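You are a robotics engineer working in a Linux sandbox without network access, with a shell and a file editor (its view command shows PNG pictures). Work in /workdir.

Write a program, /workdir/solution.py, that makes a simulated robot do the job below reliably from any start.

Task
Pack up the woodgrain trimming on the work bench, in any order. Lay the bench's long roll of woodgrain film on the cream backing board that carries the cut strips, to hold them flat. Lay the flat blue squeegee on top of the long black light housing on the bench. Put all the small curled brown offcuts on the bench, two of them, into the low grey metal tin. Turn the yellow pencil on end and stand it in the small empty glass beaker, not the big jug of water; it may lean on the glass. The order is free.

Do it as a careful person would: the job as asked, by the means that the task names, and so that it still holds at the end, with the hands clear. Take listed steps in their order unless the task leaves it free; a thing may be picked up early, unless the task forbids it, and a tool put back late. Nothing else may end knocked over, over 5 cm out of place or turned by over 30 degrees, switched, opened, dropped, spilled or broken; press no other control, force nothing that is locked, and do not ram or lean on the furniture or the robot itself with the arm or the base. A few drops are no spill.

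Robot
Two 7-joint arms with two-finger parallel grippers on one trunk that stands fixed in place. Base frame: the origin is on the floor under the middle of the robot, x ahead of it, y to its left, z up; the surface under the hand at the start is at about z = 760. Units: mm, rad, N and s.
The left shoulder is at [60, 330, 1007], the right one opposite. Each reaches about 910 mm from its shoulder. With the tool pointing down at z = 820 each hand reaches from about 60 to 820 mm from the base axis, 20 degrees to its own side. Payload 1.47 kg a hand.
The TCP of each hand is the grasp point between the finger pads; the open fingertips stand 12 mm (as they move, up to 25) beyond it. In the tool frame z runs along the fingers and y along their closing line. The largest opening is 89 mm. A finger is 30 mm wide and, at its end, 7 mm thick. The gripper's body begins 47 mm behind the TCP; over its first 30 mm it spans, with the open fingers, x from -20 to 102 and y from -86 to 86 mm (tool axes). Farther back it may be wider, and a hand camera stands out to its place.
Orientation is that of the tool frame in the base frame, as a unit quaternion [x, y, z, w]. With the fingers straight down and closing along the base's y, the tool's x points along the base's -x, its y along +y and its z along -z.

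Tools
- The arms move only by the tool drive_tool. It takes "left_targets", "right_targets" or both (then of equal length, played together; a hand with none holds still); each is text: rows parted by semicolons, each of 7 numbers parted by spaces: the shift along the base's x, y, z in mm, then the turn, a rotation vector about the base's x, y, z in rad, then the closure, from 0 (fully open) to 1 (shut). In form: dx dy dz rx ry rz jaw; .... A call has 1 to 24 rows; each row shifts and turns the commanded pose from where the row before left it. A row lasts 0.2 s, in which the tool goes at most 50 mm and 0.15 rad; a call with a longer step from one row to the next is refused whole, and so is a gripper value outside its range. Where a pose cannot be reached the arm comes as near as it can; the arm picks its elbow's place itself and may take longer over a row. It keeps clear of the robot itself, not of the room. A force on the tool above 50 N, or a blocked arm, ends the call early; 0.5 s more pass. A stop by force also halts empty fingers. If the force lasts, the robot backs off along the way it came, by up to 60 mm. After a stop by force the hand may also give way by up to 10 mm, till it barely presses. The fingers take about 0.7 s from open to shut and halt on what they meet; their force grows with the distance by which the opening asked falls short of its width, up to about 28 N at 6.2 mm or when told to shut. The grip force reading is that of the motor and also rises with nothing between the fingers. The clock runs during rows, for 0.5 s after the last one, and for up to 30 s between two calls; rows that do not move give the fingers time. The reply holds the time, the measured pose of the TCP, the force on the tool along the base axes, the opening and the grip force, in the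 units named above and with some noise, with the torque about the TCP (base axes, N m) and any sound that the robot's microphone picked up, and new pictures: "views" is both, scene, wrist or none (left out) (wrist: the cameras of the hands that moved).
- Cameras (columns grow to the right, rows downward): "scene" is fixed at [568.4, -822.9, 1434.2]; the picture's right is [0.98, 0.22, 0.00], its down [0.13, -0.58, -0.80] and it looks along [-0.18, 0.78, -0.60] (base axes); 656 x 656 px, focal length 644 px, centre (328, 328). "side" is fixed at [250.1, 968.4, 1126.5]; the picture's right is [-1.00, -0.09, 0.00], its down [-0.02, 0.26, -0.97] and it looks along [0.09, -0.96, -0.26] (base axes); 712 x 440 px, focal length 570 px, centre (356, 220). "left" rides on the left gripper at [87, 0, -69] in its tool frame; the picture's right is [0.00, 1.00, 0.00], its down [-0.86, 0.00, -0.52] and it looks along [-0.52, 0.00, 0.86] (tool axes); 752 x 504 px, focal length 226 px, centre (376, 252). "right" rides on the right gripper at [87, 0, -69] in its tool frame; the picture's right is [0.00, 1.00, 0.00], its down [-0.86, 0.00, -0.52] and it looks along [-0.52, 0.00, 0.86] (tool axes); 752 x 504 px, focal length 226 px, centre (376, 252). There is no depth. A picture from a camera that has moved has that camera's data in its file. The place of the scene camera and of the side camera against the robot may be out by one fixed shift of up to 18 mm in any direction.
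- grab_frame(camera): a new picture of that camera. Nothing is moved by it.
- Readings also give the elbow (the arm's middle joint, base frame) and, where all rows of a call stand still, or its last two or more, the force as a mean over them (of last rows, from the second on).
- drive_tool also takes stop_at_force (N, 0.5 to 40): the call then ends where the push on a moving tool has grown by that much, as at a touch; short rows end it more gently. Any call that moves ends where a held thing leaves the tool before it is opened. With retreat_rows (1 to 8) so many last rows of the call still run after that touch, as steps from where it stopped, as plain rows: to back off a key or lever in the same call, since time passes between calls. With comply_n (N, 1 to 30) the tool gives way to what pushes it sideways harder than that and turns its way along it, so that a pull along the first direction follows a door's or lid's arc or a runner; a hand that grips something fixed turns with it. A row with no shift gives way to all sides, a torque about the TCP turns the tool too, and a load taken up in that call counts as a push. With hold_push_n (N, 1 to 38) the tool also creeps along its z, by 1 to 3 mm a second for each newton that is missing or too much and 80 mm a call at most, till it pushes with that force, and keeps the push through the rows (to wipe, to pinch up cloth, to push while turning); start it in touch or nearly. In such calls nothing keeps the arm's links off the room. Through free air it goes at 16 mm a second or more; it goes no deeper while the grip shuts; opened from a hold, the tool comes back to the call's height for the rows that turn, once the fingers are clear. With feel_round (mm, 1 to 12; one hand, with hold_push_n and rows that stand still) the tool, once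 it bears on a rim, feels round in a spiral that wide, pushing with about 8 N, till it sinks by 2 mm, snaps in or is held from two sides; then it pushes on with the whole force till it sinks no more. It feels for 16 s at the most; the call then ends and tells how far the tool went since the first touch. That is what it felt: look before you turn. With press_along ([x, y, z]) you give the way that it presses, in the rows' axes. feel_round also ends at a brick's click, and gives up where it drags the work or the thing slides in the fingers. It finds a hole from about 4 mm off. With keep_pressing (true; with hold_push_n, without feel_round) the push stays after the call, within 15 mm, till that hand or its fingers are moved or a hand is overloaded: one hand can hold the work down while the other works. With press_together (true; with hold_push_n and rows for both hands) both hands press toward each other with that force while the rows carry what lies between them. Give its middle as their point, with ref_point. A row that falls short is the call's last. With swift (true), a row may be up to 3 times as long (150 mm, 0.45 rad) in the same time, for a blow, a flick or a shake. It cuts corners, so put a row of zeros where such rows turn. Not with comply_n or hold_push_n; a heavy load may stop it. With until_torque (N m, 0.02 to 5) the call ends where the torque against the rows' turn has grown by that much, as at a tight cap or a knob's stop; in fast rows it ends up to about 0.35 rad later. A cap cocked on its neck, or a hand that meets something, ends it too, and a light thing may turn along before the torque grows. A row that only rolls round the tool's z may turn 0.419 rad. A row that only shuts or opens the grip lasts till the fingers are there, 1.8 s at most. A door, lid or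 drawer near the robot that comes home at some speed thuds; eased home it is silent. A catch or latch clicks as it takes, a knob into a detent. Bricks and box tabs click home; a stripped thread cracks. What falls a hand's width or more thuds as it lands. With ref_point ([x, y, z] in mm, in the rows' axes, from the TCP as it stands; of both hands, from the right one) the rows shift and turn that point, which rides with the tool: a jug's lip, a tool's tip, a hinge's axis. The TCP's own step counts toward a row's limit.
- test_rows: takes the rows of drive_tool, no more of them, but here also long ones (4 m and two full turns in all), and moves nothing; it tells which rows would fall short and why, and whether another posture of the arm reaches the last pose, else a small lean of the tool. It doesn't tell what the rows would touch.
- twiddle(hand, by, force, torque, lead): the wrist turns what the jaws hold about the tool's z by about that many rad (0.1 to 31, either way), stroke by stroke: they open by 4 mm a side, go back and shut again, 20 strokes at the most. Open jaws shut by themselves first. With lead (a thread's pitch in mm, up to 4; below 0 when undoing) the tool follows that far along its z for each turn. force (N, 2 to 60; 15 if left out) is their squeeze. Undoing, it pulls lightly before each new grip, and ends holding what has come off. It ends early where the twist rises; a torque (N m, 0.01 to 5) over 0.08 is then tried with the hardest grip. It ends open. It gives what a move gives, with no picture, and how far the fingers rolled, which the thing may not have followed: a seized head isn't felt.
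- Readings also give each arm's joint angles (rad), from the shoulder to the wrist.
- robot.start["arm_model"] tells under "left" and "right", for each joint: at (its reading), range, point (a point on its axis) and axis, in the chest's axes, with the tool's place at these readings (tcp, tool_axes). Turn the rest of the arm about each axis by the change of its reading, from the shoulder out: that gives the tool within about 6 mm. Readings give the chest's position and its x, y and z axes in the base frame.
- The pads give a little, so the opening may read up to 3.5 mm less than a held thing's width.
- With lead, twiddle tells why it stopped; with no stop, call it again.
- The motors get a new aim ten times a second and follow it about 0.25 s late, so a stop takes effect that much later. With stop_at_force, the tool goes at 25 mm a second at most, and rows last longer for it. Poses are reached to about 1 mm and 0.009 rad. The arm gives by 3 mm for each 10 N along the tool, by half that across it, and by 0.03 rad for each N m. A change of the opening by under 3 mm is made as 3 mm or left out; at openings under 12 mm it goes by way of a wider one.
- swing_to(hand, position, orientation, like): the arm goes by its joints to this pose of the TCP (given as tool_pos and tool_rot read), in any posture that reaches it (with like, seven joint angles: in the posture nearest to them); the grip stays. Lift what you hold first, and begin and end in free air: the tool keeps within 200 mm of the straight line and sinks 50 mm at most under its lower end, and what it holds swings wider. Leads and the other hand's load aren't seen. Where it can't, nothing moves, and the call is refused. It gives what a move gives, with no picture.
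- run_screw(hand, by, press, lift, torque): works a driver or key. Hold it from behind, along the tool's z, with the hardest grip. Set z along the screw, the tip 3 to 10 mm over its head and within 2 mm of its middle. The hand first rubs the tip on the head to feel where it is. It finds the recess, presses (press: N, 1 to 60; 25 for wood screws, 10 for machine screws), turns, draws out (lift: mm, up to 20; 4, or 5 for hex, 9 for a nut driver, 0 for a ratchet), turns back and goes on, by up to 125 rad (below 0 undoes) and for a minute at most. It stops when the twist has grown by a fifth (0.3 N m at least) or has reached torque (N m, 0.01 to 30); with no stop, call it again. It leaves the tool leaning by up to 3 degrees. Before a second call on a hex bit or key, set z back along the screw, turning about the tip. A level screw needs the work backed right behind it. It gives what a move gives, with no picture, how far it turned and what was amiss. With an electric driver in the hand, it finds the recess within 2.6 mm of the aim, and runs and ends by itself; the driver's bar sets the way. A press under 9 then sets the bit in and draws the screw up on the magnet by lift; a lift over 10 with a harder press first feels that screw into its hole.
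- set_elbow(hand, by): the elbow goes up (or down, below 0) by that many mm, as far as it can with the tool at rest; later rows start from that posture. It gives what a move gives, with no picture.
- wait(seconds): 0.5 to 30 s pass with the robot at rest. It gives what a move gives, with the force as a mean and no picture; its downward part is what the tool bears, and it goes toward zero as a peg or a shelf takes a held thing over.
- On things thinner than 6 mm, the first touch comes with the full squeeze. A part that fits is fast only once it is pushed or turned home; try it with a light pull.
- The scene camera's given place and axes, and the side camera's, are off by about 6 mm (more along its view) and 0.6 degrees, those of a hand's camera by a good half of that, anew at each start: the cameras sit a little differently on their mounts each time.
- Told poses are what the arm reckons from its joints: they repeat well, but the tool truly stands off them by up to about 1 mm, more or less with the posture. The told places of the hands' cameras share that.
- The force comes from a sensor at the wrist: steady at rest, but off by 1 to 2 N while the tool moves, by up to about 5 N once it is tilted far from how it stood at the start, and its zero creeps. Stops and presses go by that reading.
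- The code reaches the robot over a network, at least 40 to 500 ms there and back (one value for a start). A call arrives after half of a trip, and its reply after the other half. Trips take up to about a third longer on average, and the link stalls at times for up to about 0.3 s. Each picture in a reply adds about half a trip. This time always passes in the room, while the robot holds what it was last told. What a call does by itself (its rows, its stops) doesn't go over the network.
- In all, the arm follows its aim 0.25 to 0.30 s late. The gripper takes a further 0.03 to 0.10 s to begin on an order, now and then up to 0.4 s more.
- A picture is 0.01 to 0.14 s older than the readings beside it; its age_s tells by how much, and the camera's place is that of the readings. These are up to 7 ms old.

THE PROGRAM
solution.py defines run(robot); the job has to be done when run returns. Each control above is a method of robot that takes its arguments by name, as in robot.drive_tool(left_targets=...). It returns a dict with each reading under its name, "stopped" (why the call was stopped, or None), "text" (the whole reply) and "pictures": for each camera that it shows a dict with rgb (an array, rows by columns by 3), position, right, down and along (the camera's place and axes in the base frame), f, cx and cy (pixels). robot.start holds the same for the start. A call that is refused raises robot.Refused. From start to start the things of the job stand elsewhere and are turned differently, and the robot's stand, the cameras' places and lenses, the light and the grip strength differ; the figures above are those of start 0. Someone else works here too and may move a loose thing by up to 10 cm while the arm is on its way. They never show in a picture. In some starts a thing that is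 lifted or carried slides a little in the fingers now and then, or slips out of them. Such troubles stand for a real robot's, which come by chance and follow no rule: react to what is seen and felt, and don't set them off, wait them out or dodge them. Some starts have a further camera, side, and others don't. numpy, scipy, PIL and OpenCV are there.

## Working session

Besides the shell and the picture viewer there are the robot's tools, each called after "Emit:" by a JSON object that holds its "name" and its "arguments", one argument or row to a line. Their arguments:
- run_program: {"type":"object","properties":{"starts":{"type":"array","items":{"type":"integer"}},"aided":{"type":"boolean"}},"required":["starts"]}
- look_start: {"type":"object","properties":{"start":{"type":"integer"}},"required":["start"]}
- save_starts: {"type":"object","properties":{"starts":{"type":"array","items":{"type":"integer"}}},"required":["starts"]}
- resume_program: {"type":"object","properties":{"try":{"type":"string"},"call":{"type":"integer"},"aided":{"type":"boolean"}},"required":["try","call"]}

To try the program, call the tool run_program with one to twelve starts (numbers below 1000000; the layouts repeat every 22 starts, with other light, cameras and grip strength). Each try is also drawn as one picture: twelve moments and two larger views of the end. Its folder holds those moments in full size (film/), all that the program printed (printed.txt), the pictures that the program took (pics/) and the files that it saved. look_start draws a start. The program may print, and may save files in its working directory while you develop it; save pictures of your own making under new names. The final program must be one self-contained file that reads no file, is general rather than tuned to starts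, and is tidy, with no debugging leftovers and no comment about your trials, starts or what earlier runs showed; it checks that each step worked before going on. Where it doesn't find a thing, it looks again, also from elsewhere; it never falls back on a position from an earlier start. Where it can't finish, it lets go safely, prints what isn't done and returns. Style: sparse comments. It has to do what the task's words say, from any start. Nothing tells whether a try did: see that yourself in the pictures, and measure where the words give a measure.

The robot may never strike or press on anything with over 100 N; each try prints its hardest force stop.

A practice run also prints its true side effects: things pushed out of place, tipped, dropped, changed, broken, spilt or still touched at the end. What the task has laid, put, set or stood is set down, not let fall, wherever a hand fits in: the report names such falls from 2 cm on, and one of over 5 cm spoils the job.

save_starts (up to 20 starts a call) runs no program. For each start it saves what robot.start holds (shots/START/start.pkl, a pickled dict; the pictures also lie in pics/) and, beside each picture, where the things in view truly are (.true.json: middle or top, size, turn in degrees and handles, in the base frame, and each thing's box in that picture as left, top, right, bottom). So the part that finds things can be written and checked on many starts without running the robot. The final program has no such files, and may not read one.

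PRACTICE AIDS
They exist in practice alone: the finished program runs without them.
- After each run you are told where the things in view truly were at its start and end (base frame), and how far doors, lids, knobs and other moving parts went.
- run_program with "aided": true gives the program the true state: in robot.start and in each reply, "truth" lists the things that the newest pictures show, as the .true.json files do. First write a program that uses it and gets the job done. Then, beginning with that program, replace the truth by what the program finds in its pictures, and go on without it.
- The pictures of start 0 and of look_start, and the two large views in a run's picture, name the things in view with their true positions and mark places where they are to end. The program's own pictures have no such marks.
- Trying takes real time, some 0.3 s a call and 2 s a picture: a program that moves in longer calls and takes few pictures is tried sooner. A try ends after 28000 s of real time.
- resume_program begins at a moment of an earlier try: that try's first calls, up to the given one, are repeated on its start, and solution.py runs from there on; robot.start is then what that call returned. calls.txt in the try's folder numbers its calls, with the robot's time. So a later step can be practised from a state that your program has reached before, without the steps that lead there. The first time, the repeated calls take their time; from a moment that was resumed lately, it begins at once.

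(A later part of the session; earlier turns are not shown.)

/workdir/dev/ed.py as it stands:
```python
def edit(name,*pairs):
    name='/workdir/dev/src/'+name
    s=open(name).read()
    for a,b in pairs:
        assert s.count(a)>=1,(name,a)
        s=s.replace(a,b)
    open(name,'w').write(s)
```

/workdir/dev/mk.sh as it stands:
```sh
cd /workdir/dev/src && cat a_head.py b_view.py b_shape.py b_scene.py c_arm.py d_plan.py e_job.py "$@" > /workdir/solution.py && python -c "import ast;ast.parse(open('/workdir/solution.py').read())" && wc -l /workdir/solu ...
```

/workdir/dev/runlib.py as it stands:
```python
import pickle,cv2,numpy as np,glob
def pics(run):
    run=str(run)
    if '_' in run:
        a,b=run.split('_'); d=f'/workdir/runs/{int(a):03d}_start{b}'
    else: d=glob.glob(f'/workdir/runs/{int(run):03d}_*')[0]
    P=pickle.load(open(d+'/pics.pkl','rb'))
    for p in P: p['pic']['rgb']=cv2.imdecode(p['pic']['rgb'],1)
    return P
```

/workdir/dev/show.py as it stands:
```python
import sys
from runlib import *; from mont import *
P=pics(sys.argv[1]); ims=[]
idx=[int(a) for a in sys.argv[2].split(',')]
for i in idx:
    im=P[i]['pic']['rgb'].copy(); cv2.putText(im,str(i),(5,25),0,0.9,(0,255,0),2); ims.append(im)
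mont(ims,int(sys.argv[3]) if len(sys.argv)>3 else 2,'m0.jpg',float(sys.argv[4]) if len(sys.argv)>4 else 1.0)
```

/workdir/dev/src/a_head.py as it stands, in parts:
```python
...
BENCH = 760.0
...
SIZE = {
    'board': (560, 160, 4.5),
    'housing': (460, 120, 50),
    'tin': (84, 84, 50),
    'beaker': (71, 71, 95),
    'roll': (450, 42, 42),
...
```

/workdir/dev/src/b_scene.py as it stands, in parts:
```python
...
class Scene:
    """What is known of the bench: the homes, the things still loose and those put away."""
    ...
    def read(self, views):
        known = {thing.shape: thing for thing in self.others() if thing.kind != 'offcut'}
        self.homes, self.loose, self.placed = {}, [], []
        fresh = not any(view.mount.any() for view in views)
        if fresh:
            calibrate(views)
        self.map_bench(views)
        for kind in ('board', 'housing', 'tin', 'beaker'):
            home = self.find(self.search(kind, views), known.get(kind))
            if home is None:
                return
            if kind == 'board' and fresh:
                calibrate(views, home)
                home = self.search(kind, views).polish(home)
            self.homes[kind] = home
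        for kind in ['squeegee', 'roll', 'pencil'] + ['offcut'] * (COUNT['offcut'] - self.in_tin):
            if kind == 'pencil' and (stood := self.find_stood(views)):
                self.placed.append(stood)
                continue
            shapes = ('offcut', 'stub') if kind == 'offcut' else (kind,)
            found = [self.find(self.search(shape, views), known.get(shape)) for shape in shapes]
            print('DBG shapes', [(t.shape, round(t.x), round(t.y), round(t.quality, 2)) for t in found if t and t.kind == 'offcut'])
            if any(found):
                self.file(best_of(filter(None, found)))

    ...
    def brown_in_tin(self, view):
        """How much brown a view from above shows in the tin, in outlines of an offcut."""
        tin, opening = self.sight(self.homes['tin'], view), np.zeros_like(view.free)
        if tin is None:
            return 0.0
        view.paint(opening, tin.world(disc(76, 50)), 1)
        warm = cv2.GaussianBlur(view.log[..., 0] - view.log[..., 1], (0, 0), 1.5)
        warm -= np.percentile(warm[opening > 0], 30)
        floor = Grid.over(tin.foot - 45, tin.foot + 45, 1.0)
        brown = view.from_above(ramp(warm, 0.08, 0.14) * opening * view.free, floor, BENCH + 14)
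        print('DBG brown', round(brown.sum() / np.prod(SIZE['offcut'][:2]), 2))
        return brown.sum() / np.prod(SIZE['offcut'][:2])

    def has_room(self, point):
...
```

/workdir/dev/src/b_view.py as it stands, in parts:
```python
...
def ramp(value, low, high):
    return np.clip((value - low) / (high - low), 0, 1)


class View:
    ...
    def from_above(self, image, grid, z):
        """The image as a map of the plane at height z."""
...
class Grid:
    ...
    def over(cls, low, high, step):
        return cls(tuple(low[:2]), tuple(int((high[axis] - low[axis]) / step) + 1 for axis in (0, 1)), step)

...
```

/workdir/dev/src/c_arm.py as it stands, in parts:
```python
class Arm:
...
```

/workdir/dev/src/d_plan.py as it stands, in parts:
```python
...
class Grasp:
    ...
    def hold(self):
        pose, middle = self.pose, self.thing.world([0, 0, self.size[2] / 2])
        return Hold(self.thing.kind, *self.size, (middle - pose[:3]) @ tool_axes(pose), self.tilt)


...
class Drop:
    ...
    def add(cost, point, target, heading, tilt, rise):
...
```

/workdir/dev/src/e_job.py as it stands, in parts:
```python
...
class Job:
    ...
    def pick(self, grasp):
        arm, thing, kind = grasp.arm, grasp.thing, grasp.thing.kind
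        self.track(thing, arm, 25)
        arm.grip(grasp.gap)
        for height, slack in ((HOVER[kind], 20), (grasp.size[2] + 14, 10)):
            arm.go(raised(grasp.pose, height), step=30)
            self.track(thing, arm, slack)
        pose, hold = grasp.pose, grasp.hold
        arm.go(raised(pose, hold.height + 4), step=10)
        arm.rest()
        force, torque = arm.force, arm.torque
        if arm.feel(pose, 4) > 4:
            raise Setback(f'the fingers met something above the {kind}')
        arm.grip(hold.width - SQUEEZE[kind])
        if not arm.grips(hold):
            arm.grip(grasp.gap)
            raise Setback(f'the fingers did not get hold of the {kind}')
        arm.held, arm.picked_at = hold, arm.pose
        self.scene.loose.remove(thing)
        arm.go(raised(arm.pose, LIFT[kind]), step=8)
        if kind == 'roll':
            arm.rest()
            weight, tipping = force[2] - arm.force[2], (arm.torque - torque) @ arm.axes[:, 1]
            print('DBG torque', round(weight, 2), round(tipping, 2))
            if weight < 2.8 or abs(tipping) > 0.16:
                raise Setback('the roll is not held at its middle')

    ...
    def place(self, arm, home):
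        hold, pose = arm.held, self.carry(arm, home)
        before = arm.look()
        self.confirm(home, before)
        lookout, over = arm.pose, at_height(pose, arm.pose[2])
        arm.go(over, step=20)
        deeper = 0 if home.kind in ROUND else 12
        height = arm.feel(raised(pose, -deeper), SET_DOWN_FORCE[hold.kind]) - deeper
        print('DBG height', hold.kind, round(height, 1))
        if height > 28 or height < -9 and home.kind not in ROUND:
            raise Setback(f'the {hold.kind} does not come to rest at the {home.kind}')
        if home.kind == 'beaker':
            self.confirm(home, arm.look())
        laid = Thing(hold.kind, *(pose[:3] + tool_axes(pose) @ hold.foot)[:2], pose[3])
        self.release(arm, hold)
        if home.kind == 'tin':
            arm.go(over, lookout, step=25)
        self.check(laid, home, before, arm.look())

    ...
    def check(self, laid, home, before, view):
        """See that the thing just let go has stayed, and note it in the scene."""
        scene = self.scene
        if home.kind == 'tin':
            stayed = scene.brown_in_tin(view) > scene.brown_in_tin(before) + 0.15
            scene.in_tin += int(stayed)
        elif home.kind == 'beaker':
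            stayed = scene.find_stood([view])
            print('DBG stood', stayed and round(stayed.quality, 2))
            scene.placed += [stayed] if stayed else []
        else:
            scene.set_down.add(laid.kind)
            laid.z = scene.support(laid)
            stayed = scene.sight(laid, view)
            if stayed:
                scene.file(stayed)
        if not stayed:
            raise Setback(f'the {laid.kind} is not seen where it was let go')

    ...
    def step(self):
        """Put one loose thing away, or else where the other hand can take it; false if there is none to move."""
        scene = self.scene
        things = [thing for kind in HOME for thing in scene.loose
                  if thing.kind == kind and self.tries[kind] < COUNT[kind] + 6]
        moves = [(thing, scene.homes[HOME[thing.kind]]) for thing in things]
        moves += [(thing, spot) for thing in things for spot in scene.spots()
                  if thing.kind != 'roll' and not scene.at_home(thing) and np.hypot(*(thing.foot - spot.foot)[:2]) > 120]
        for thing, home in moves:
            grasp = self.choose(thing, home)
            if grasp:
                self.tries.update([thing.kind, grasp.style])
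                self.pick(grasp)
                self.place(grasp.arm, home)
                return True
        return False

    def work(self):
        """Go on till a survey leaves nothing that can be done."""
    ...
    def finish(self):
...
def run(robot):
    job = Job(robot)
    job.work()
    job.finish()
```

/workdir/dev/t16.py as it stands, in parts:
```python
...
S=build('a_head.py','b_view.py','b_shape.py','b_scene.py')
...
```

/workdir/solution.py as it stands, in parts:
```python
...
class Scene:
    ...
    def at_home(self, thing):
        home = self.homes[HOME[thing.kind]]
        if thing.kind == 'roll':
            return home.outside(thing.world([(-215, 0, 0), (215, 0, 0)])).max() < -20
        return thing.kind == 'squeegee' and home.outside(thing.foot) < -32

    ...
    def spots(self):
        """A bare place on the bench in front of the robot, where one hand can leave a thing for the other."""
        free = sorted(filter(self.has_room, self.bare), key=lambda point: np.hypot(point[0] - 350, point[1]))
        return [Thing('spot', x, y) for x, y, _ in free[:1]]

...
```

```bash
cd /workdir; echo 56; grep -B22 -A50 "roll slipped" runs/019_start56/trace.txt | cut -c1-150 | grep -v swing_to; echo 58;  grep "^#" runs/019_start58/trace.txt | cut -c1-200; echo 54; grep "^#" runs/019_start54/trace.txt | cut -c1-200 | sed -n 1,40p
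```

```text
56
# DBG sight squeegee (799,103,-13 q95) shift 6.0
48 101.7 drive_tool left [714.1, 122.9, 1020.2] h-12 t15 o88.8 F[-0.3, 0.4, 0.0] T[-0.05, -0.03, -0.01] q[-0.3, 0.8, 1.2, 1.2, -0.9, 1.3, 0.5]
50 104.0 test_rows left every row is in reach
51 104.0 grab_frame left pic15
# DBG sight roll (415,230,94 q82) shift 0.0
52 107.4 drive_tool left [415.0, 229.7, 1019.8] h-86 t-0 o84.0 F[0.0, -0.1, -0.1] T[0.02, 0.01, -0.01] q[-1.3, 1.1, 2.2, 2.2, -0.8, 1.7, -0.4]
53 108.9 drive_tool left [414.2, 230.6, 920.8] h-86 t0 o84.0 F[0.2, -0.2, 0.0] T[0.03, 0.03, 0.0] q[-1.4, 1.2, 2.0, 2.4, -1.0, 1.5, -0.4]
54 108.9 grab_frame left pic16
# DBG sight roll (415,230,94 q83) shift 0.0
55 112.2 drive_tool left [414.7, 229.9, 847.4] h-86 t0 o84.0 F[0.2, 0.0, 0.2] T[0.01, 0.03, 0.0] q[-1.3, 1.2, 1.8, 2.5, -1.2, 1.4, -0.4]
56 112.2 grab_frame left pic17
# DBG sight roll (415,230,94 q83) shift 0.3
57 115.3 drive_tool left [414.7, 229.9, 837.2] h-86 t0 o84.0 F[-0.1, -0.3, 0.1] T[0.04, 0.0, 0.0] q[-1.3, 1.2, 1.7, 2.5, -1.2, 1.4, -0.4]
58 116.5 wait 
59 120.4 drive_tool left [414.7, 229.4, 790.7] h-86 t0 o84.0 F[-0.1, -0.1, 0.0] T[0.01, -0.01, 0.0] q[-1.3, 1.2, 1.6, 2.5, -1.3, 1.3, -0.3]
60 121.9 drive_tool left [415.4, 229.2, 792.7] h-86 t0 o43.5 F[0.9, -1.3, 2.3] T[-0.06, -0.08, -0.01] q[-1.3, 1.2, 1.6, 2.5, -1.3, 1.3, -0.3]
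61 123.9 drive_tool left [415.3, 229.8, 836.2] h-86 t-0 o43.5 F[-0.1, -0.3, -3.9] T[0.03, -0.03, -0.01] q[-1.3, 1.2, 1.7, 2.5, -1.2, 1.4, -0.4]
62 125.1 wait 
# DBG torque 4.1 0.0
63 125.1 test_rows left every row is in reach
64 127.2 drive_tool left [502.1, 126.2, 836.6] h-88 t-0 o34.0 F[-0.4, 0.3, 0.0] T[-0.06, -0.05, 0.0] q[-0.8, 1.2, 1.6, 2.0, -1.2, 1.4, -0.3] STOP stop
# Trying again: the roll slipped out of the fingers.
65 128.6 drive_tool left [501.6, 126.6, 900.0] h-88 t0 o34.0 F[-0.4, -0.1, 0.0] T[0.03, -0.06, -0.01] q[-0.8, 1.1, 1.7, 2.0, -1.1, 1.5, -0.4]
66 129.9 drive_tool left [501.7, 126.4, 1019.5] h-88 t0 o34.0 F[0.0, 0.0, -0.1] T[0.0, -0.02, 0.0] q[-0.8, 1.0, 1.9, 1.8, -0.9, 1.7, -0.4]
67 131.2 drive_tool left [501.6, 126.1, 1019.8] h-88 t0 o88.3 F[-0.1, -0.1, 0.0] T[0.03, -0.02, 0.0] q[-0.8, 1.0, 1.8, 1.8, -0.9, 1.7, -0.4]
69 133.6 grab_frame left pic18
71 136.7 grab_frame left pic19
73 140.9 grab_frame left pic20
76 146.7 grab_frame right pic21
78 150.5 grab_frame right pic22
80 154.7 grab_frame right pic23
# DBG shapes []
# DBG shapes []
# DBG shapes []
# DBG shapes [('offcut', 243, 316, np.float64(0.7))]
# DBG shapes [('offcut', 335, -40, np.float64(0.69))]
# DBG read bo(549,70,270 q84) ho(791,58,79 q78) ti(236,-107,0 q74) be(274,-216,0 q49) ro(420,170,99 q64) pe(316,109,100 q74) of(243,316,142 q70) of(33
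82 170.2 test_rows right every row is in reach
83 170.2 grab_frame right pic24
# DBG sight roll (419,170,99 q62) shift 1.0
84 173.7 drive_tool right [414.5, 162.6, 1020.1] h99 t-0 o84.0 F[-0.2, 0.6, -0.3] T[-0.11, -0.04, -0.01] q[0.6, 0.5, 0.5, 1.2, -0.2, 1.4, -0.6]
85 175.2 drive_tool right [419.4, 170.5, 920.7] h99 t-0 o84.0 F[-0.1, 0.7, -0.3] T[-0.11, -0.02, -0.01] q[0.6, 0.6, 0.5, 1.4, -0.3, 1.2, -0.6]
86 175.2 grab_frame right pic25
# DBG sight roll (419,170,100 q70) shift 0.7
87 178.6 drive_tool right [419.1, 169.7, 847.7] h100 t0 o84.0 F[-0.1, 0.9, -0.3] T[-0.17, -0.02, 0.0] q[0.6, 0.7, 0.4, 1.5, -0.3, 1.0, -0.6]
88 178.6 grab_frame right pic26
# DBG sight roll (421,171,102 q67) shift 4.2
89 181.8 drive_tool right [421.2, 170.4, 837.1] h101 t0 o84.0 F[0.0, 0.6, -0.7] T[-0.12, -0.01, -0.01] q[0.6, 0.7, 0.4, 1.5, -0.3, 1.0, -0.6]
90 183.0 wait 
91 186.9 drive_tool right [420.9, 170.3, 790.0] h102 t-0 o84.0 F[-0.1, 0.6, -0.3] T[-0.11, -0.02, -0.01] q[0.6, 0.7, 0.4, 1.6, -0.4, 0.9, -0.6]
92 188.4 drive_tool right [420.6, 171.6, 793.0] h101 t-0 o48.9 F[-1.7, 1.0, 2.7] T[-0.2, 0.21, -0.38] q[0.6, 0.7, 0.4, 1.5, -0.3, 0.9, -0.6]
93 190.3 drive_tool right [420.7, 170.9, 835.9] h101 t-0 o46.8 F[-0.2, 0.6, -4.3] T[-0.11, -0.04, -0.01] q[0.6, 0.7, 0.4, 1.5, -0.3, 1.0, -0.6]
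94 191.5 wait 
# DBG torque 4.0 -0.02
95 191.5 test_rows right every row is in reach
96 193.9 drive_tool right [549.0, 69.7, 837.2] h90 t0 o46.8 F[0.1, 0.2, -3.8] T[-0.06, 0.01, -0.01] q[0.4, 0.7, 0.4, 1.5, -0.3, 1.0, -0.7]
97 193.9 grab_frame right pic27
98 195.1 drive_tool right [548.9, 69.5, 836.8] h90 t0 o46.8 F[-0.2, 0.5, -4.5] T[-0.08, -0.02, -0.01] q[0.4, 0.7, 0.4, 1.5, -0.3, 1.0, -0.7]
99 198.9 drive_tool right [549.1, 70.4, 800.7] h90 t-0 o46.8 F[-0.6, 0.6, -3.1] T[-0.11, 0.01, -0.04] q[0.4, 0.8, 0.3, 1.5, -0.3, 1.0, -0.7] STOP stop
# DBG height roll 5.0
100 200.6 drive_tool right [549.0, 70.8, 803.3] h90 t-0 o48.4 F[0.2, 1.3, 2.2] T[-0.11, -0.06, 0.0] q[0.4, 0.8, 0.3, 1.5, -0.3, 1.0, -0.7]
101 202.1 drive_tool right [548.6, 70.2, 801.1] h90 t0 o51.2 F[-0.3, 0.5, -0.5] T[-0.1, -0.04, 0.0] q[0.4, 0.8, 0.3, 1.5, -0.3, 1.0, -0.7]
102 203.6 drive_tool right [548.7, 70.2, 801.2] h90 t0 o55.2 F[-0.2, 0.7, -0.3] T[-0.13, -0.03, -0.01] q[0.4, 0.8, 0.3, 1.5, -0.3, 1.0, -0.7]
103 205.3 drive_tool right [548.6, 70.2, 801.2] h90 t0 o88.1 F[-0.1, 0.6, -0.4] T[-0.1, -0.02, -0.01] q[0.4, 0.8, 0.3, 1.5, -0.3, 1.0, -0.7]
58
# DBG shapes []
# DBG shapes []
# DBG shapes []
# DBG shapes [('offcut', 339, 300, np.float64(0.79))]
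# DBG shapes [('offcut', 252, 186, np.float64(0.74))]
# DBG read bo(548,70,270 q81) ho(766,44,109 q84) ti(418,-217,0 q90) be(277,-296,0 q60) sq(344,513,21 q87) ro(407,124,270 q58) pe(316,96,69 q75) of(339,300,124 q79) of(252,186,83 q74)
# DBG sight squeegee (345,510,21 q93) shift 4.0
# DBG sight squeegee (344,509,21 q93) shift 1.0
# DBG sight squeegee (344,509,21 q92) shift 0.0
# DBG sight housing (768,45,110 q67) shift 2.5
# DBG height squeegee -0.0
# DBG sight squeegee (741,123,19 q87) shift 3.6
# DBG sight roll (406,124,270 q57) shift 1.0
# DBG sight roll (407,124,270 q58) shift 1.5
# DBG sight roll (407,124,269 q63) shift 1.1
# DBG torque 3.8 0.04
# DBG height roll 2.1
# DBG sight roll (544,70,-90 q36) shift 4.0
# DBG sight offcut (338,301,124 q82) shift 1.0
# DBG sight offcut (337,301,124 q82) shift 1.4
# DBG sight offcut (337,301,124 q80) shift 0.0
# DBG sight tin (417,-215,0 q80) shift 2.2
# DBG height offcut 1.6
# DBG sight tin (416,-216,0 q75) shift 2.2
# DBG brown 1.07
# DBG sight tin (417,-215,0 q80) shift 2.2
# DBG brown 0.97
# Trying again: the offcut is not seen where it was let go.
# DBG shapes []
# DBG shapes []
# DBG shapes []
# DBG shapes [('offcut', 252, 186, np.float64(0.72))]
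# DBG shapes []
# DBG read bo(548,70,270 q67) ho(764,44,109 q73) ti(418,-216,0 q83) be(276,-296,0 q54) pe(315,93,69 q74) of(252,186,83 q72) SQU(740,124,18 q92) ROL(543,70,-90 q28)
# DBG shapes []
# DBG shapes []
# DBG shapes []
# DBG shapes [('offcut', 251, 186, np.float64(0.72))]
# DBG shapes []
# DBG read bo(548,70,270 q72) ho(765,49,109 q76) ti(418,-216,0 q82) be(276,-296,0 q41) pe(315,93,69 q78) of(251,186,83 q72) SQU(740,124,18 q92) ROL(540,70,-90 q22)
# DBG sight tin (419,-216,0 q86) shift 1.0
# DBG brown 1.21
# DBG sight offcut (253,186,79 q67) shift 3.0
# DBG sight offcut (253,185,83 q79) shift 2.0
# DBG sight offcut (253,185,83 q73) shift 0.0
# DBG sight tin (418,-216,0 q84) shift 0.0
# DBG height offcut 17.1
# DBG sight tin (418,-216,0 q68) shift 0.0
# DBG brown 3.46
# DBG sight tin (418,-216,0 q84) shift 0.0
# DBG brown 1.14
# DBG sight pencil (315,94,69 q80) shift 1.0
# DBG sight pencil (316,94,69 q90) shift 1.0
# DBG sight pencil (316,94,69 q87) shift 0.0
# DBG sight beaker (276,-294,0 q52) shift 2.0
# DBG height pencil 5.0
# DBG sight beaker (277,-296,0 q45) shift 1.4
# DBG stood 0.84
# DBG shapes []
# DBG shapes []
# DBG read bo(548,70,270 q66) ho(764,44,109 q74) ti(419,-217,0 q63) be(277,-296,0 q51) SQU(740,124,18 q91) ROL(540,70,-91 q26) STO(276,-298,254 q83)
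# Done: the roll, the squeegee, both offcuts and the pencil are put away.
54
# DBG shapes []
# DBG shapes []
# DBG shapes []
# DBG shapes [('offcut', 329, 93, np.float64(0.75))]
# DBG shapes [('offcut', 333, 240, np.float64(0.74))]
# DBG read bo(550,120,270 q81) ho(759,111,84 q95) ti(392,-244,0 q93) be(248,-232,0 q56) sq(254,374,31 q85) ro(409,173,270 q58) pe(247,9,94 q83) of(329,93,49 q75) of(333,240,71 q74)
# DBG sight squeegee (254,373,31 q94) shift 1.4
# DBG sight squeegee (254,373,31 q93) shift 0.0
# DBG sight squeegee (254,373,31 q89) shift 0.0
# DBG sight housing (765,110,84 q68) shift 6.0
# DBG height squeegee -1.0
# DBG sight squeegee (759,107,-6 q93) shift 4.0
# DBG sight roll (407,173,271 q57) shift 2.3
# DBG sight roll (408,173,271 q57) shift 1.0
# DBG sight roll (408,173,271 q63) shift 0.0
# DBG torque 4.0 -0.02
# DBG height roll 0.0
# DBG sight roll (549,120,270 q38) shift 1.2
# DBG sight offcut (330,94,49 q73) shift 1.0
# DBG sight offcut (329,93,49 q77) shift 1.0
# DBG sight offcut None
# Trying again: the offcut is not where it was.
# DBG shapes []
# DBG shapes []
# DBG shapes []
# DBG shapes [('offcut', 347, 46, np.float64(0.7))]
# DBG shapes [('offcut', 333, 240, np.float64(0.69))]
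# DBG read bo(550,121,270 q66) ho(759,111,84 q84) ti(392,-245,0 q94) be(248,-231,0 q54) pe(248,7,94 q82) of(347,46,59 q70) of(333,240,71 q69) SQU(756,107,-6 q90) ROL(546,120,270 q26)
# DBG sight offcut (346,46,56 q78) shift 2.0
# DBG sight offcut (346,46,56 q78) shift 0.0
# DBG sight offcut (347,46,56 q72) shift 1.0
# DBG sight tin (391,-245,0 q97) shift 1.0
# DBG height offcut 1.0
# DBG sight tin (391,-245,0 q89) shift 1.0
# DBG brown 1.05
# DBG sight tin (391,-245,0 q97) shift 1.0
# DBG brown 0.0
# DBG sight offcut (333,241,71 q81) shift 1.0
# DBG sight offcut (334,240,71 q77) shift 1.0
# DBG sight offcut (334,240,71 q72) shift 0.0
```

```bash
cd /workdir; grep -B14 "not seen where" runs/019_start58/trace.txt | cut -c1-150; grep -h "DBG brown" runs/019_start*/trace.txt | awk '{printf "%s ", $4} NR%4==0{print ""}'; echo; for s in 49 50 51 52 53 54 55 56 57 58 62 67; do echo -n "$s: "; grep -h "DBG brown" runs/019_start$s/trace.txt | awk '{printf "%s ", $4}'; echo -n " | h: ";  grep -h "DBG height" runs/019_start$s/trace.txt | awk '{printf "%s ", $5}'; echo -n " | "; grep -h "DBG stood\|DBG torque" runs/019_start$s/trace.txt | awk '{printf "%s %s ", $4, $5}'; echo; done
```

```text
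# DBG sight tin (417,-215,0 q80) shift 2.2
85 154.5 drive_tool left [417.1, -217.0, 852.4] h-57 t0 o16.6 F[0.0, 0.1, -0.4] T[-0.01, 0.0, 0.0] q[0.4, 1.0, 1.0, 1.3, -0.8, 1.3, 0.4]
86 159.9 drive_tool left [417.8, -217.2, 791.9] h-57 t0 o16.6 F[0.4, -0.1, 0.2] T[0.01, 0.08, 0.01] q[0.4, 1.1, 0.9, 1.3, -0.8, 1.2, 0.4] STOP stopped
# DBG height offcut 1.6
87 161.5 drive_tool left [417.8, -217.2, 791.9] h-57 t0 o24.1 F[0.7, -0.4, -0.4] T[0.06, 0.11, 0.02] q[0.4, 1.1, 0.9, 1.3, -0.8, 1.2, 0.4]
88 162.8 wait 
89 164.6 drive_tool left [417.1, -217.5, 861.8] h-57 t-0 o24.5 F[0.7, -0.4, -0.7] T[0.06, 0.1, 0.01] q[0.4, 1.0, 1.0, 1.2, -0.8, 1.3, 0.4]
90 165.7 drive_tool left [418.1, -216.7, 851.2] h-57 t-0 o24.1 F[0.7, -0.3, -0.8] T[0.04, 0.09, 0.01] q[0.4, 1.0, 0.9, 1.3, -0.8, 1.3, 0.4]
91 167.1 drive_tool left [381.6, -157.9, 852.4] h-57 t0 o24.1 F[0.7, 0.3, -0.3] T[-0.03, 0.11, 0.0] q[0.2, 0.8, 1.1, 1.7, -0.8, 1.1, 0.5]
92 167.1 grab_frame left pic24
# DBG sight tin (416,-216,0 q75) shift 2.2
# DBG brown 1.07
# DBG sight tin (417,-215,0 q80) shift 2.2
# DBG brown 0.97
# Trying again: the offcut is not seen where it was let go.
1.07 0.0 3.25 1.12 
1.13 0.0 2.09 1.09 
0.98 0.0 2.06 1.0 
1.08 0.0 3.32 1.15 
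1.0 0.0 3.73 1.0 
1.05 0.0 3.88 1.08 
1.17 0.0 3.61 1.28 
1.91 0.0 2.08 1.16 
1.03 0.0 3.54 1.04 
1.07 0.97 1.21 3.46 
1.14 1.07 0.0 3.46 
1.05 1.06 0.0 3.34 
1.07 
49: 1.07 0.0 3.25 1.12  | h: -0.8 0.4 3.7 17.3 -1.4  | 4.1 0.04 0.77  
50: 1.13 0.0 2.09 1.09  | h: -0.6 0.0 0.4 17.3 4.6  | 4.0 -0.05 0.8  
51: 0.98 0.0 2.06 1.0  | h: -0.9 3.1 0.6 16.1 -0.4  | 3.7 0.03 0.81  
52: 1.08 0.0 3.32 1.15  | h: 3.8 1.0 0.9 16.6 0.4  | 3.7 -0.08 0.79  
53: 1.0 0.0 3.73 1.0  | h: -1.5 0.0 0.1 15.7 -0.7  | 3.9 -0.02 0.79  
54: 1.05 0.0 3.88 1.08  | h: -1.0 0.0 1.0 17.0 -0.5  | 4.0 -0.02 0.81  
55: 1.17 0.0 3.61 1.28  | h: -0.2 1.5 0.9 17.2 8.7  | 4.2 0.0 0.86  
56: 1.91 0.0 2.08 1.16  | h: 3.4 5.0 -0.0 16.4 2.9  | 4.1 0.0 4.0 -0.02 0.82  
57: 1.03 0.0 3.54 1.04  | h: 0.9 0.9 0.4 16.9 0.8  | 4.0 -0.01 0.88  
58: 1.07 0.97 1.21 3.46 1.14  | h: -0.0 2.1 1.6 17.1 5.0  | 3.8 0.04 0.84  
62: 1.07 0.0 3.46 1.05  | h: -0.8 1.0 0.3 15.5 5.2  | 3.5 0.04 0.88  
67: 1.06 0.0 3.34 1.07  | h: -0.3 1.3 1.6 18.3 6.1  | 3.7 0.02 0.8  
```

```bash
cd /workdir/dev; python show.py 19_58 22,23,24 2 1.0; sed -n '/^7[0-9] /p;/^8[0-5] /p' ../runs/019_start58/trace.txt | cut -c1-140
```

```text
70 132.4 test_rows left every row is in reach
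71 132.4 grab_frame left pic20
72 134.7 drive_tool left [338.9, 300.3, 1020.3] h-56 t0 o43.9 F[0.2, -0.2, -0.5] T[0.02, 0.04, 0.01] q[-1.9, 1.1, 2.4, 2.4, -0.6, 1.6, -0.2]
73 136.7 drive_tool left [337.9, 301.0, 856.3] h-56 t-0 o43.9 F[0.5, -0.1, -0.3] T[0.03, 0.07, 0.01] q[-1.9, 1.0, 2.0, 2.8, -0.9, 1.2, -0.1]
74 136.7 grab_frame left pic21
75 138.5 drive_tool left [337.0, 301.4, 818.2] h-56 t-0 o43.9 F[0.3, -0.1, -0.3] T[0.01, 0.05, 0.0] q[-1.9, 1.0, 1.9, 2.8, -1.1, 1.1, -0.1]
76 138.5 grab_frame left pic22
77 140.3 drive_tool left [337.0, 301.1, 808.4] h-56 t0 o43.9 F[0.5, -0.1, -0.4] T[0.02, 0.07, 0.01] q[-1.9, 0.9, 1.8, 2.8, -1.1, 1.1, -0.1]
78 141.7 wait 
79 144.1 drive_tool left [337.2, 300.8, 786.0] h-56 t-0 o43.9 F[0.9, -0.4, -0.3] T[0.07, 0.13, 0.02] q[-1.8, 0.9, 1.7, 2.8, -1.2, 1.0, -0.1]
80 145.7 drive_tool left [337.2, 301.0, 786.4] h-56 t-0 o16.6 F[0.4, -0.2, -0.2] T[0.02, 0.06, 0.02] q[-1.8, 0.9, 1.7, 2.8, -1.2, 1.0, -0.1]
81 147.3 drive_tool left [336.9, 300.7, 814.7] h-56 t-0 o16.6 F[0.4, -0.2, -0.4] T[0.04, 0.06, 0.01] q[-1.9, 0.9, 1.9, 2.8, -1.1, 1.1, -0.1]
82 147.3 test_rows left every row is in reach
83 152.3 drive_tool left [381.4, -158.1, 851.5] h-57 t-0 o16.6 F[0.5, 0.3, -0.6] T[-0.01, 0.06, -0.01] q[0.2, 0.8, 1.1, 1.7, -0.8, 1.2, 0.5]
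84 152.3 grab_frame left pic23
85 154.5 drive_tool left [417.1, -217.0, 852.4] h-57 t0 o16.6 F[0.0, 0.1, -0.4] T[-0.01, 0.0, 0.0] q[0.4, 1.0, 1.0, 1.3, -0.8, 1.3, 0.4]
```

View /workdir/dev/m0.jpg

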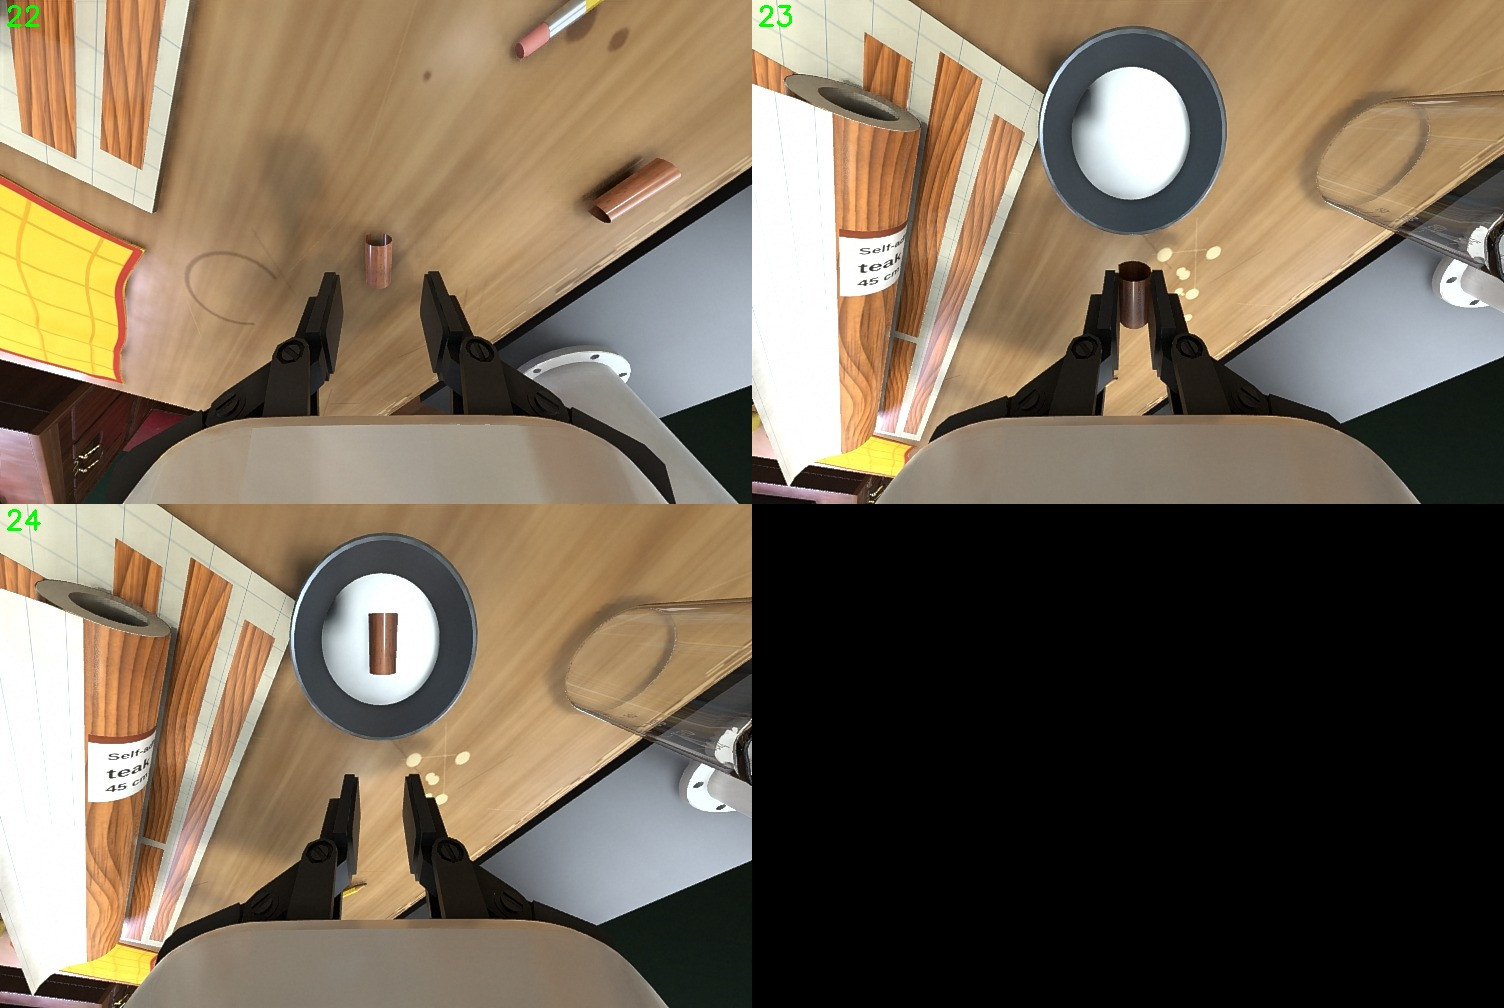

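```bash
cd /workdir/dev; cat t16.py; cat runlib.py; cat lab.py | head -40
```

```text
from lab import *
import re
S=build('a_head.py','b_view.py','b_shape.py','b_scene.py')
ims=[]
for r in sys.argv[1:]:
    P=pics(r); a,b=r.split('_'); T=open(f'/workdir/runs/{int(a):03d}_start{b}/trace.txt').read()
    x,y=map(float,re.search(r'ti\((-?\d+),(-?\d+)',T).groups()); bo=list(map(float,re.search(r'bo\((-?\d+),(-?\d+),(-?\d+)',T).groups()))
    mounts={'left':np.zeros(6),'right':np.zeros(6)}; sc=S.Scene(); sc.homes={'tin':S.Thing('tin',x,y),'board':S.Thing('board',*bo)}; sc.bench=(np.array([150,-600]),np.array([950,700]))
    L=T.split('\n'); line=r
    for i,l in enumerate(L):
        if l.startswith('# DBG height offcut'):
            pre=int([q for q in L[:i] if 'grab_frame' in q][-1].split('pic')[1]); post=int([q for q in L[i:] if 'grab_frame' in q][0].split('pic')[1])
            out=[]
            for k in (pre,post):
                p=P[k]; R=Rotation.from_quat(p['rot']).as_matrix()
                held=[np.array([(u,v,w) for u in(-18,18) for v in(-9,9) for w in (9,27)],float)] if k==pre else []
                v=S.View(p['pic'],mounts[p['cam']],[q@R.T+p['pos'] for q in S.hand_parts(p['opening'])+held])
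                tin=sc.sight(sc.homes['tin'],v); op=np.zeros_like(v.free); v.paint(op,tin.world(S.disc(76,50)),1); op*=v.free
                w=cv2.GaussianBlur(v.log[...,0]-v.log[...,1],(0,0),1.5); w=w-np.percentile(w[op>0],30)
                g=S.Grid.over(tin.foot-45,tin.foot+45,1.0)
                out.append([v.from_above(np.float32(S.ramp(w,lo,hi))*op,g,774).sum()/544 for lo,hi in ((.08,.14),(.12,.2))])
                if k==post and len(line)>12:
                    c=v.project(tin.foot+[0,0,30]).astype(int); box=np.s_[max(c[1]-90,0):c[1]+90,c[0]-90:c[0]+90]
                    ims.append(cv2.resize(np.vstack([v.picture['rgb'][box],np.uint8(np.dstack([255*S.ramp(w,.08,.14)*op]*3))[box]]),(150,300)))
            line+='  '+' / '.join(f'{u:.2f}>{w:.2f}' for u,w in zip(*out))
    print(line,flush=True)
mont(ims[:10],10,'m0.jpg',1.0)
import pickle,cv2,numpy as np,glob
def pics(run):
    run=str(run)
    if '_' in run:
        a,b=run.split('_'); d=f'/workdir/runs/{int(a):03d}_start{b}'
    else: d=glob.glob(f'/workdir/runs/{int(run):03d}_*')[0]
    P=pickle.load(open(d+'/pics.pkl','rb'))
    for p in P: p['pic']['rgb']=cv2.imdecode(p['pic']['rgb'],1)
    return P
import sys,glob,pickle,time,os
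sys.path.insert(0,'/workdir/dev')
from runlib import *; from mont import *
def build(*names):
    ns={'__name__':'sol'}
    import types
    m=types.ModuleType('sol'); sys.modules['sol']=m
    exec(compile(''.join(open('/workdir/dev/src/'+n).read() for n in names),'sol','exec'),m.__dict__)
    return m
NAMES={'roll of teak film':'roll','waxed backing board':'board','felt-edged squeegee':'squeegee','bare light housing':'housing','curled offcut':'offcut','scrap tin':'tin','pencil':'pencil','lab beaker':'beaker'}
def to_thing(S,t):
    k=NAMES[t['name']]; x,y,_=t['centre']; yaw=t['yaw']
    if k=='offcut': yaw+=90
    if k=='roll':
        x+=5*np.sin(np.radians(yaw)); y-=5*np.cos(np.radians(yaw))
    return S.Thing(k,x,y,yaw,760. if t['foot_top_z'][0]<763 else t['foot_top_z'][0])
RUNS=['8_2','8_17']+[f'9_{i}' for i in (0,1,4,6,7,9,10,11,12,14)]+[f'10_{i}' for i in (14,3,15,16,18,20,21)]
from scipy.spatial.transform import Rotation
def mk(S,p,mounts):
    R=Rotation.from_quat(p['rot']).as_matrix()
    return S.View(p['pic'],mounts[p['cam']],[q@R.T+p['pos'] for q in S.hand_parts(p['opening'])])
def known(S,p): return {k:to_thing(S,t) for k,t in p['known'].items()}
def draw(S,v,things,im=None,col=(0,255,0)):
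    im=v.picture['rgb'].copy() if im is None else im
    for t in things:
        for s,pts in S.parts_of(t,v.place)[1:]:
            cv2.polylines(im,[cv2.convexHull(np.round(16*v.project(pts)).astype(np.int32))],True,col,1,cv2.LINE_AA,4)
    return im
def err(S,f,t):
    d=t.local(f.foot); return f'{d[0]:.0f},{d[1]:.0f},{S.wrap(f.yaw-t.yaw,180) if f.kind not in S.ROUND else 0:.0f}'
```

```bash
cd /workdir/dev; python - <<'EOF'
s=open('t16.py').read()
s=s.replace("out.append([v.from_above(np.float32(S.ramp(w,lo,hi))*op,g,774).sum()/544 for lo,hi in ((.08,.14),(.12,.2))])",
"out.append([v.from_above(np.float32(S.ramp(w,.08,.14)*m)*op,g,774).sum()/544 for m in (1,S.ramp(v.log[...,2],5.2,4.8))])")
open('t16.py','w').write(s)
EOF
R=$(ls -d ../runs/01[459]_start* | sed 's/.*runs\/0\(..\)_start/\1_/' | grep -v "15_4[056]" | tr '\n' ' '); time python t16.py $R 2>&1 | tail -40
```

```text
14_26  0.00>1.23 / 0.00>1.12  1.11>3.47 / 1.07>3.40
14_27  0.00>1.91 / 0.00>1.85  1.86>4.01 / 1.85>3.99
14_28  0.00>1.14 / 0.00>1.12  1.17>1.89 / 1.13>1.86
14_29  0.00>1.17 / 0.00>1.11  1.01>2.64 / 0.99>2.64
14_30  0.00>1.09 / 0.00>1.03  1.21>3.23 / 1.21>3.23
14_31  0.00>1.51 / 0.00>1.47  1.28>2.75 / 1.24>2.72
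14_32  0.00>1.12 / 0.00>1.04  1.06>3.56 / 0.94>3.46
14_33  0.00>1.09 / 0.00>1.06  1.14>3.68 / 1.14>3.68
14_34  0.00>1.04 / 0.00>0.88  1.12>2.29 / 1.11>2.28
14_35  0.00>1.08 / 0.00>1.01  1.08>3.07 / 1.03>3.00
14_36  0.00>1.08 / 0.00>1.01  1.03>2.13 / 0.98>2.09
14_38  0.00>1.91 / 0.00>1.89  1.47>3.59 / 1.47>3.59
15_39  0.00>1.71 / 0.00>1.69  1.68>2.02 / 1.68>2.02
15_41  0.00>1.12 / 0.00>1.12  1.14>1.52 / 1.14>1.52
15_42  0.00>2.18 / 0.00>2.14  1.60>3.04 / 1.53>2.97
15_43  0.00>1.16 / 0.00>1.16  1.10>3.37 / 1.09>3.37
15_44  0.00>1.07 / 0.00>1.07  1.10>2.56 / 1.10>2.56
15_47  0.06>1.08 / 0.06>1.07  1.03>3.88 / 1.00>3.85
15_48  0.00>1.24 / 0.00>1.19  0.94>1.35 / 0.90>1.34
15_60  0.00>1.04 / 0.00>0.97  1.15>1.50 / 1.15>1.50
15_81  0.00>1.10 / 0.00>1.01  1.02>3.00 / 0.99>2.96
19_49  0.00>1.08 / 0.00>1.04  1.13>3.29 / 1.12>3.25
19_50  0.00>1.08 / 0.00>1.08  1.12>2.03 / 1.07>1.99
19_51  0.00>0.99 / 0.00>0.92  1.03>2.15 / 0.88>2.05
19_52  0.00>1.09 / 0.00>1.08  1.16>3.39 / 1.16>3.39
19_53  0.00>1.04 / 0.00>0.98  1.04>3.59 / 0.97>3.50
19_54  0.00>1.10 / 0.00>1.06  1.00>3.70 / 0.90>3.61
19_55  0.00>1.07 / 0.00>0.96  1.16>3.48 / 1.15>3.47
19_56  0.00>2.02 / 0.00>1.89  1.12>1.99 / 1.11>1.99
19_57  0.00>1.03 / 0.00>0.94  1.03>3.58 / 1.00>3.48
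19_58  1.01>1.03 / 0.00>0.92  1.20>3.58 / 1.20>3.55
19_62  0.00>1.03 / 0.00>0.97  1.01>3.52 / 0.96>3.47
19_67  0.00>1.08 / 0.00>1.02  1.09>3.26 / 1.02>3.18
real	0m21.312s
user	0m20.832s
sys	0m0.546s
```

```bash
cd /workdir/dev; cp -r src src_v5; cat > e1.py <<'EOF'
from ed import edit
edit('b_scene.py',
("""            print('DBG shapes', [(t.shape, round(t.x), round(t.y), round(t.quality, 2)) for t in found if t and t.kind == 'offcut'])
""",""),
("""        floor = Grid.over(tin.foot - 45, tin.foot + 45, 1.0)
        brown = view.from_above(ramp(warm, 0.08, 0.14) * opening * view.free, floor, BENCH + 14)
        print('DBG brown', round(brown.sum() / np.prod(SIZE['offcut'][:2]), 2))
        return brown.sum() / np.prod(SIZE['offcut'][:2])
""",
"""        no_glare = ramp(view.log[..., 2], 5.2, 4.8)
        brown = ramp(warm, 0.08, 0.14) * no_glare * opening * view.free
        floor = Grid.over(tin.foot - 45, tin.foot + 45, 1.0)
        return view.from_above(brown, floor, BENCH + 14).sum() / np.prod(SIZE['offcut'][:2])
"""))
edit('e_job.py',
("""            print('DBG torque', round(weight, 2), round(tipping, 2))
""",""),
("""        print('DBG height', hold.kind, round(height, 1))
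""",""),
("""            print('DBG stood', stayed and round(stayed.quality, 2))
""",""),
("""    job.work()
    job.finish()
""",
"""    try:
        job.work()
    finally:
        job.finish()
"""))
EOF
python e1.py; grep -n DBG src/[a-e]_*.py
cat >> src/hooks.py <<'EOF'
_brown=Scene.brown_in_tin
def _b(s,view):
    v=_brown(s,view); print('DBG brown',round(v,2)); return v
Scene.brown_in_tin=_b
_feel=Arm.feel
def _f(s,goal,force):
    v=_feel(s,goal,force); print('DBG feel',s.held and s.held.kind,round(v,1)); return v
Arm.feel=_f
EOF
cat > src/hook_spot.py <<'EOF'
_choose=Job.choose
_relayed=set()
def _c(s,thing,home):
    if home.kind!='spot' and thing.kind in('squeegee','offcut','pencil') and thing.kind not in _relayed and np.hypot(thing.x-350,thing.y)>130: return None
    g=_choose(s,thing,home)
    if g and home.kind=='spot': _relayed.add(thing.kind); print('relay',thing.kind,round(home.x),round(home.y))
    return g
Job.choose=_c
EOF
sh mk.sh hooks.py hook_spot.py
```

```text
1335 /workdir/solution.py
```

Emit:
{"name": "resume_program", "arguments": {
  "try": "019_start53",
  "call": 1
}}

```text
start 53: the program ran to its end; ended at 340 s after 218 calls; force stops 0; side effects: none; picture: runs/020_start53/film.png
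truly, at the start (base frame, mm): roll of teak film middle [414.0, 120.0, 794.0], turned -90.0 degrees; waxed backing board middle [550.0, 70.0, 762.0], turned -90.0 degrees; felt-edged squeegee middle [318.0, 311.0, 768.0], turned -80.0 degrees; bare light housing middle [776.0, 25.0, 785.0], turned 71.0 degrees; curled offcut middle [364.0, 441.0, 768.0], turned 54.0 degrees; scrap tin middle [277.0, -241.0, 785.0], turned 21.0 degrees; curled offcut middle [360.0, 199.0, 768.0], turned -151.0 degrees; pencil middle [266.0, -1.0, 764.0], turned 45.0 degrees; lab beaker middle [298.0, -366.0, 807.0], turned 130.0 degrees; short woodgrain strip middle [518.0, 207.0, 764.0], turned -90.0 degrees; narrow woodgrain strip middle [487.0, 70.0, 764.0], turned -90.0 degrees; short woodgrain strip middle [518.0, -67.0, 764.0], turned -90.0 degrees; long woodgrain strip middle [552.0, 70.0, 764.0], turned -90.0 degrees; wide woodgrain strip middle [598.0, 70.0, 764.0], turned -90.0 degrees; yellow duster middle [575.0, 476.0, 761.0], its own corners [[469.0, 576.0, 761.0], [471.0, 382.0, 762.0], [668.0, 383.0, 764.0], [667.0, 577.0, 762.0]], 100% lying open
truly, at the end (base frame, mm): roll of teak film middle [548.0, 70.0, 800.0], turned -90.0 degrees; waxed backing board middle [550.0, 70.0, 762.0], turned -90.0 degrees; felt-edged squeegee middle [776.0, 23.0, 817.0], turned 162.0 degrees; bare light housing middle [776.0, 25.0, 785.0], turned 71.0 degrees; curled offcut middle [283.0, -220.0, 772.0], turned -110.0 degrees; scrap tin middle [277.0, -241.0, 785.0], turned 21.0 degrees; curled offcut middle [276.0, -243.0, 772.0], turned -128.0 degrees; pencil middle [290.0, -381.0, 838.0], turned 73.0 degrees; lab beaker middle [298.0, -366.0, 807.0], turned 130.0 degrees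; short woodgrain strip middle [518.0, -67.0, 764.0], turned -90.0 degrees; teaspoon middle [550.0, -390.0, 767.0], turned -12.0 degrees; measuring jug middle [550.0, -525.0, 832.0], turned -90.0 degrees; narrow woodgrain strip middle [487.0, 70.0, 764.0], turned -90.0 degrees
relay squeegee 300 -70
relay offcut 300 -70
Done: the roll, the squeegee, both offcuts and the pencil are put away.
```

```bash
cd /workdir/dev; sh mk.sh; cd ..; awk 'length>120{print FILENAME": "FNR": "length}' solution.py; python -m pyflakes solution.py 2>&1 | head; grep -n "#" solution.py; grep -n "open(\|print(\|truth\|DBG" solution.py; python - <<'EOF'
import ast,re
s=open('/workdir/solution.py').read()
t=ast.parse(s)
names=[n.name for n in ast.walk(t) if isinstance(n,(ast.FunctionDef,ast.ClassDef))]+[x.id for n in t.body if isinstance(n,ast.Assign) for x in n.targets if isinstance(x,ast.Name)]
print([n for n in set(names) if len(re.findall(r'\b'+n+r'\b',s))<2])
EOF
```

```text
1231 /workdir/solution.py
solution.py: 1184: 121
python3.13: No module named pyflakes
21:# Length, width and height of each shape; a stub is an offcut on its end, and stood is the pencil in the beaker.
34:# The room to leave them: the roll has a loose flap, and the beaker has a spout and tips easily.
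150:WOOD = (0.26, 0.40)  # about the bench's log ratios of red to green and of green to blue
326:# How each thing looks: convex parts with their surface, drawn in this order.
327:# A part without a surface, like the margin around the whole, should look unlike the first part.
344:# The roll's pale flap may lie along the board, and any strip of shadow is as dark as a stub.
494:# The least quality of fit that counts as a sighting: anywhere, and where the thing is expected.
541:        # One close view does not show a long thing's ends, and the strips hide those of a roll on them.
710:        extra = 10 if hold.kind == 'roll' else 4.5  # the roll's flap may lie under a finger
810:# Ways to take each thing, as (cost, value): the tool's turn from the thing's long axis, its tilt,
811:# how far behind the middle it grips, and how much wider than the thing the fingers come down.
919:# Where the left hand looks from, as x, y and heading; the right hand's places are their mirror images.
933:    # Moving about
953:    # Looking
997:    # Planning
1066:            if hold.kind == 'pencil':  # pass well above the beaker, which may no longer stand where it was seen
1073:    # Picking and placing
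1208:                print(f'Trying again: {reason}.')
1218:                    print(f'While clearing the {arm.name} hand: {reason}.')
1221:            print(f'Not done: the {kind} is not seen set down at the {HOME[kind]}.')
1223:            print('Done: the roll, the squeegee, both offcuts and the pencil are put away.')
['__post_init__', 'run']
```

```bash
cd /workdir/dev; cat > e1.py <<'EOF'
from ed import edit
edit('e_job.py',
("""        moves += [(thing, spot) for thing in things for spot in scene.spots()
                  if thing.kind != 'roll' and not scene.at_home(thing) and np.hypot(*(thing.foot - spot.foot)[:2]) > 120]
""",
"""        moves += [(thing, spot) for thing in things if thing.kind != 'roll' and not scene.at_home(thing)
                  for spot in scene.spots() if np.hypot(thing.x - spot.x, thing.y - spot.y) > 120]
"""))
EOF
python e1.py; sh mk.sh; cp ../solution.py final_v1.py
```

```text
1231 /workdir/solution.py
```

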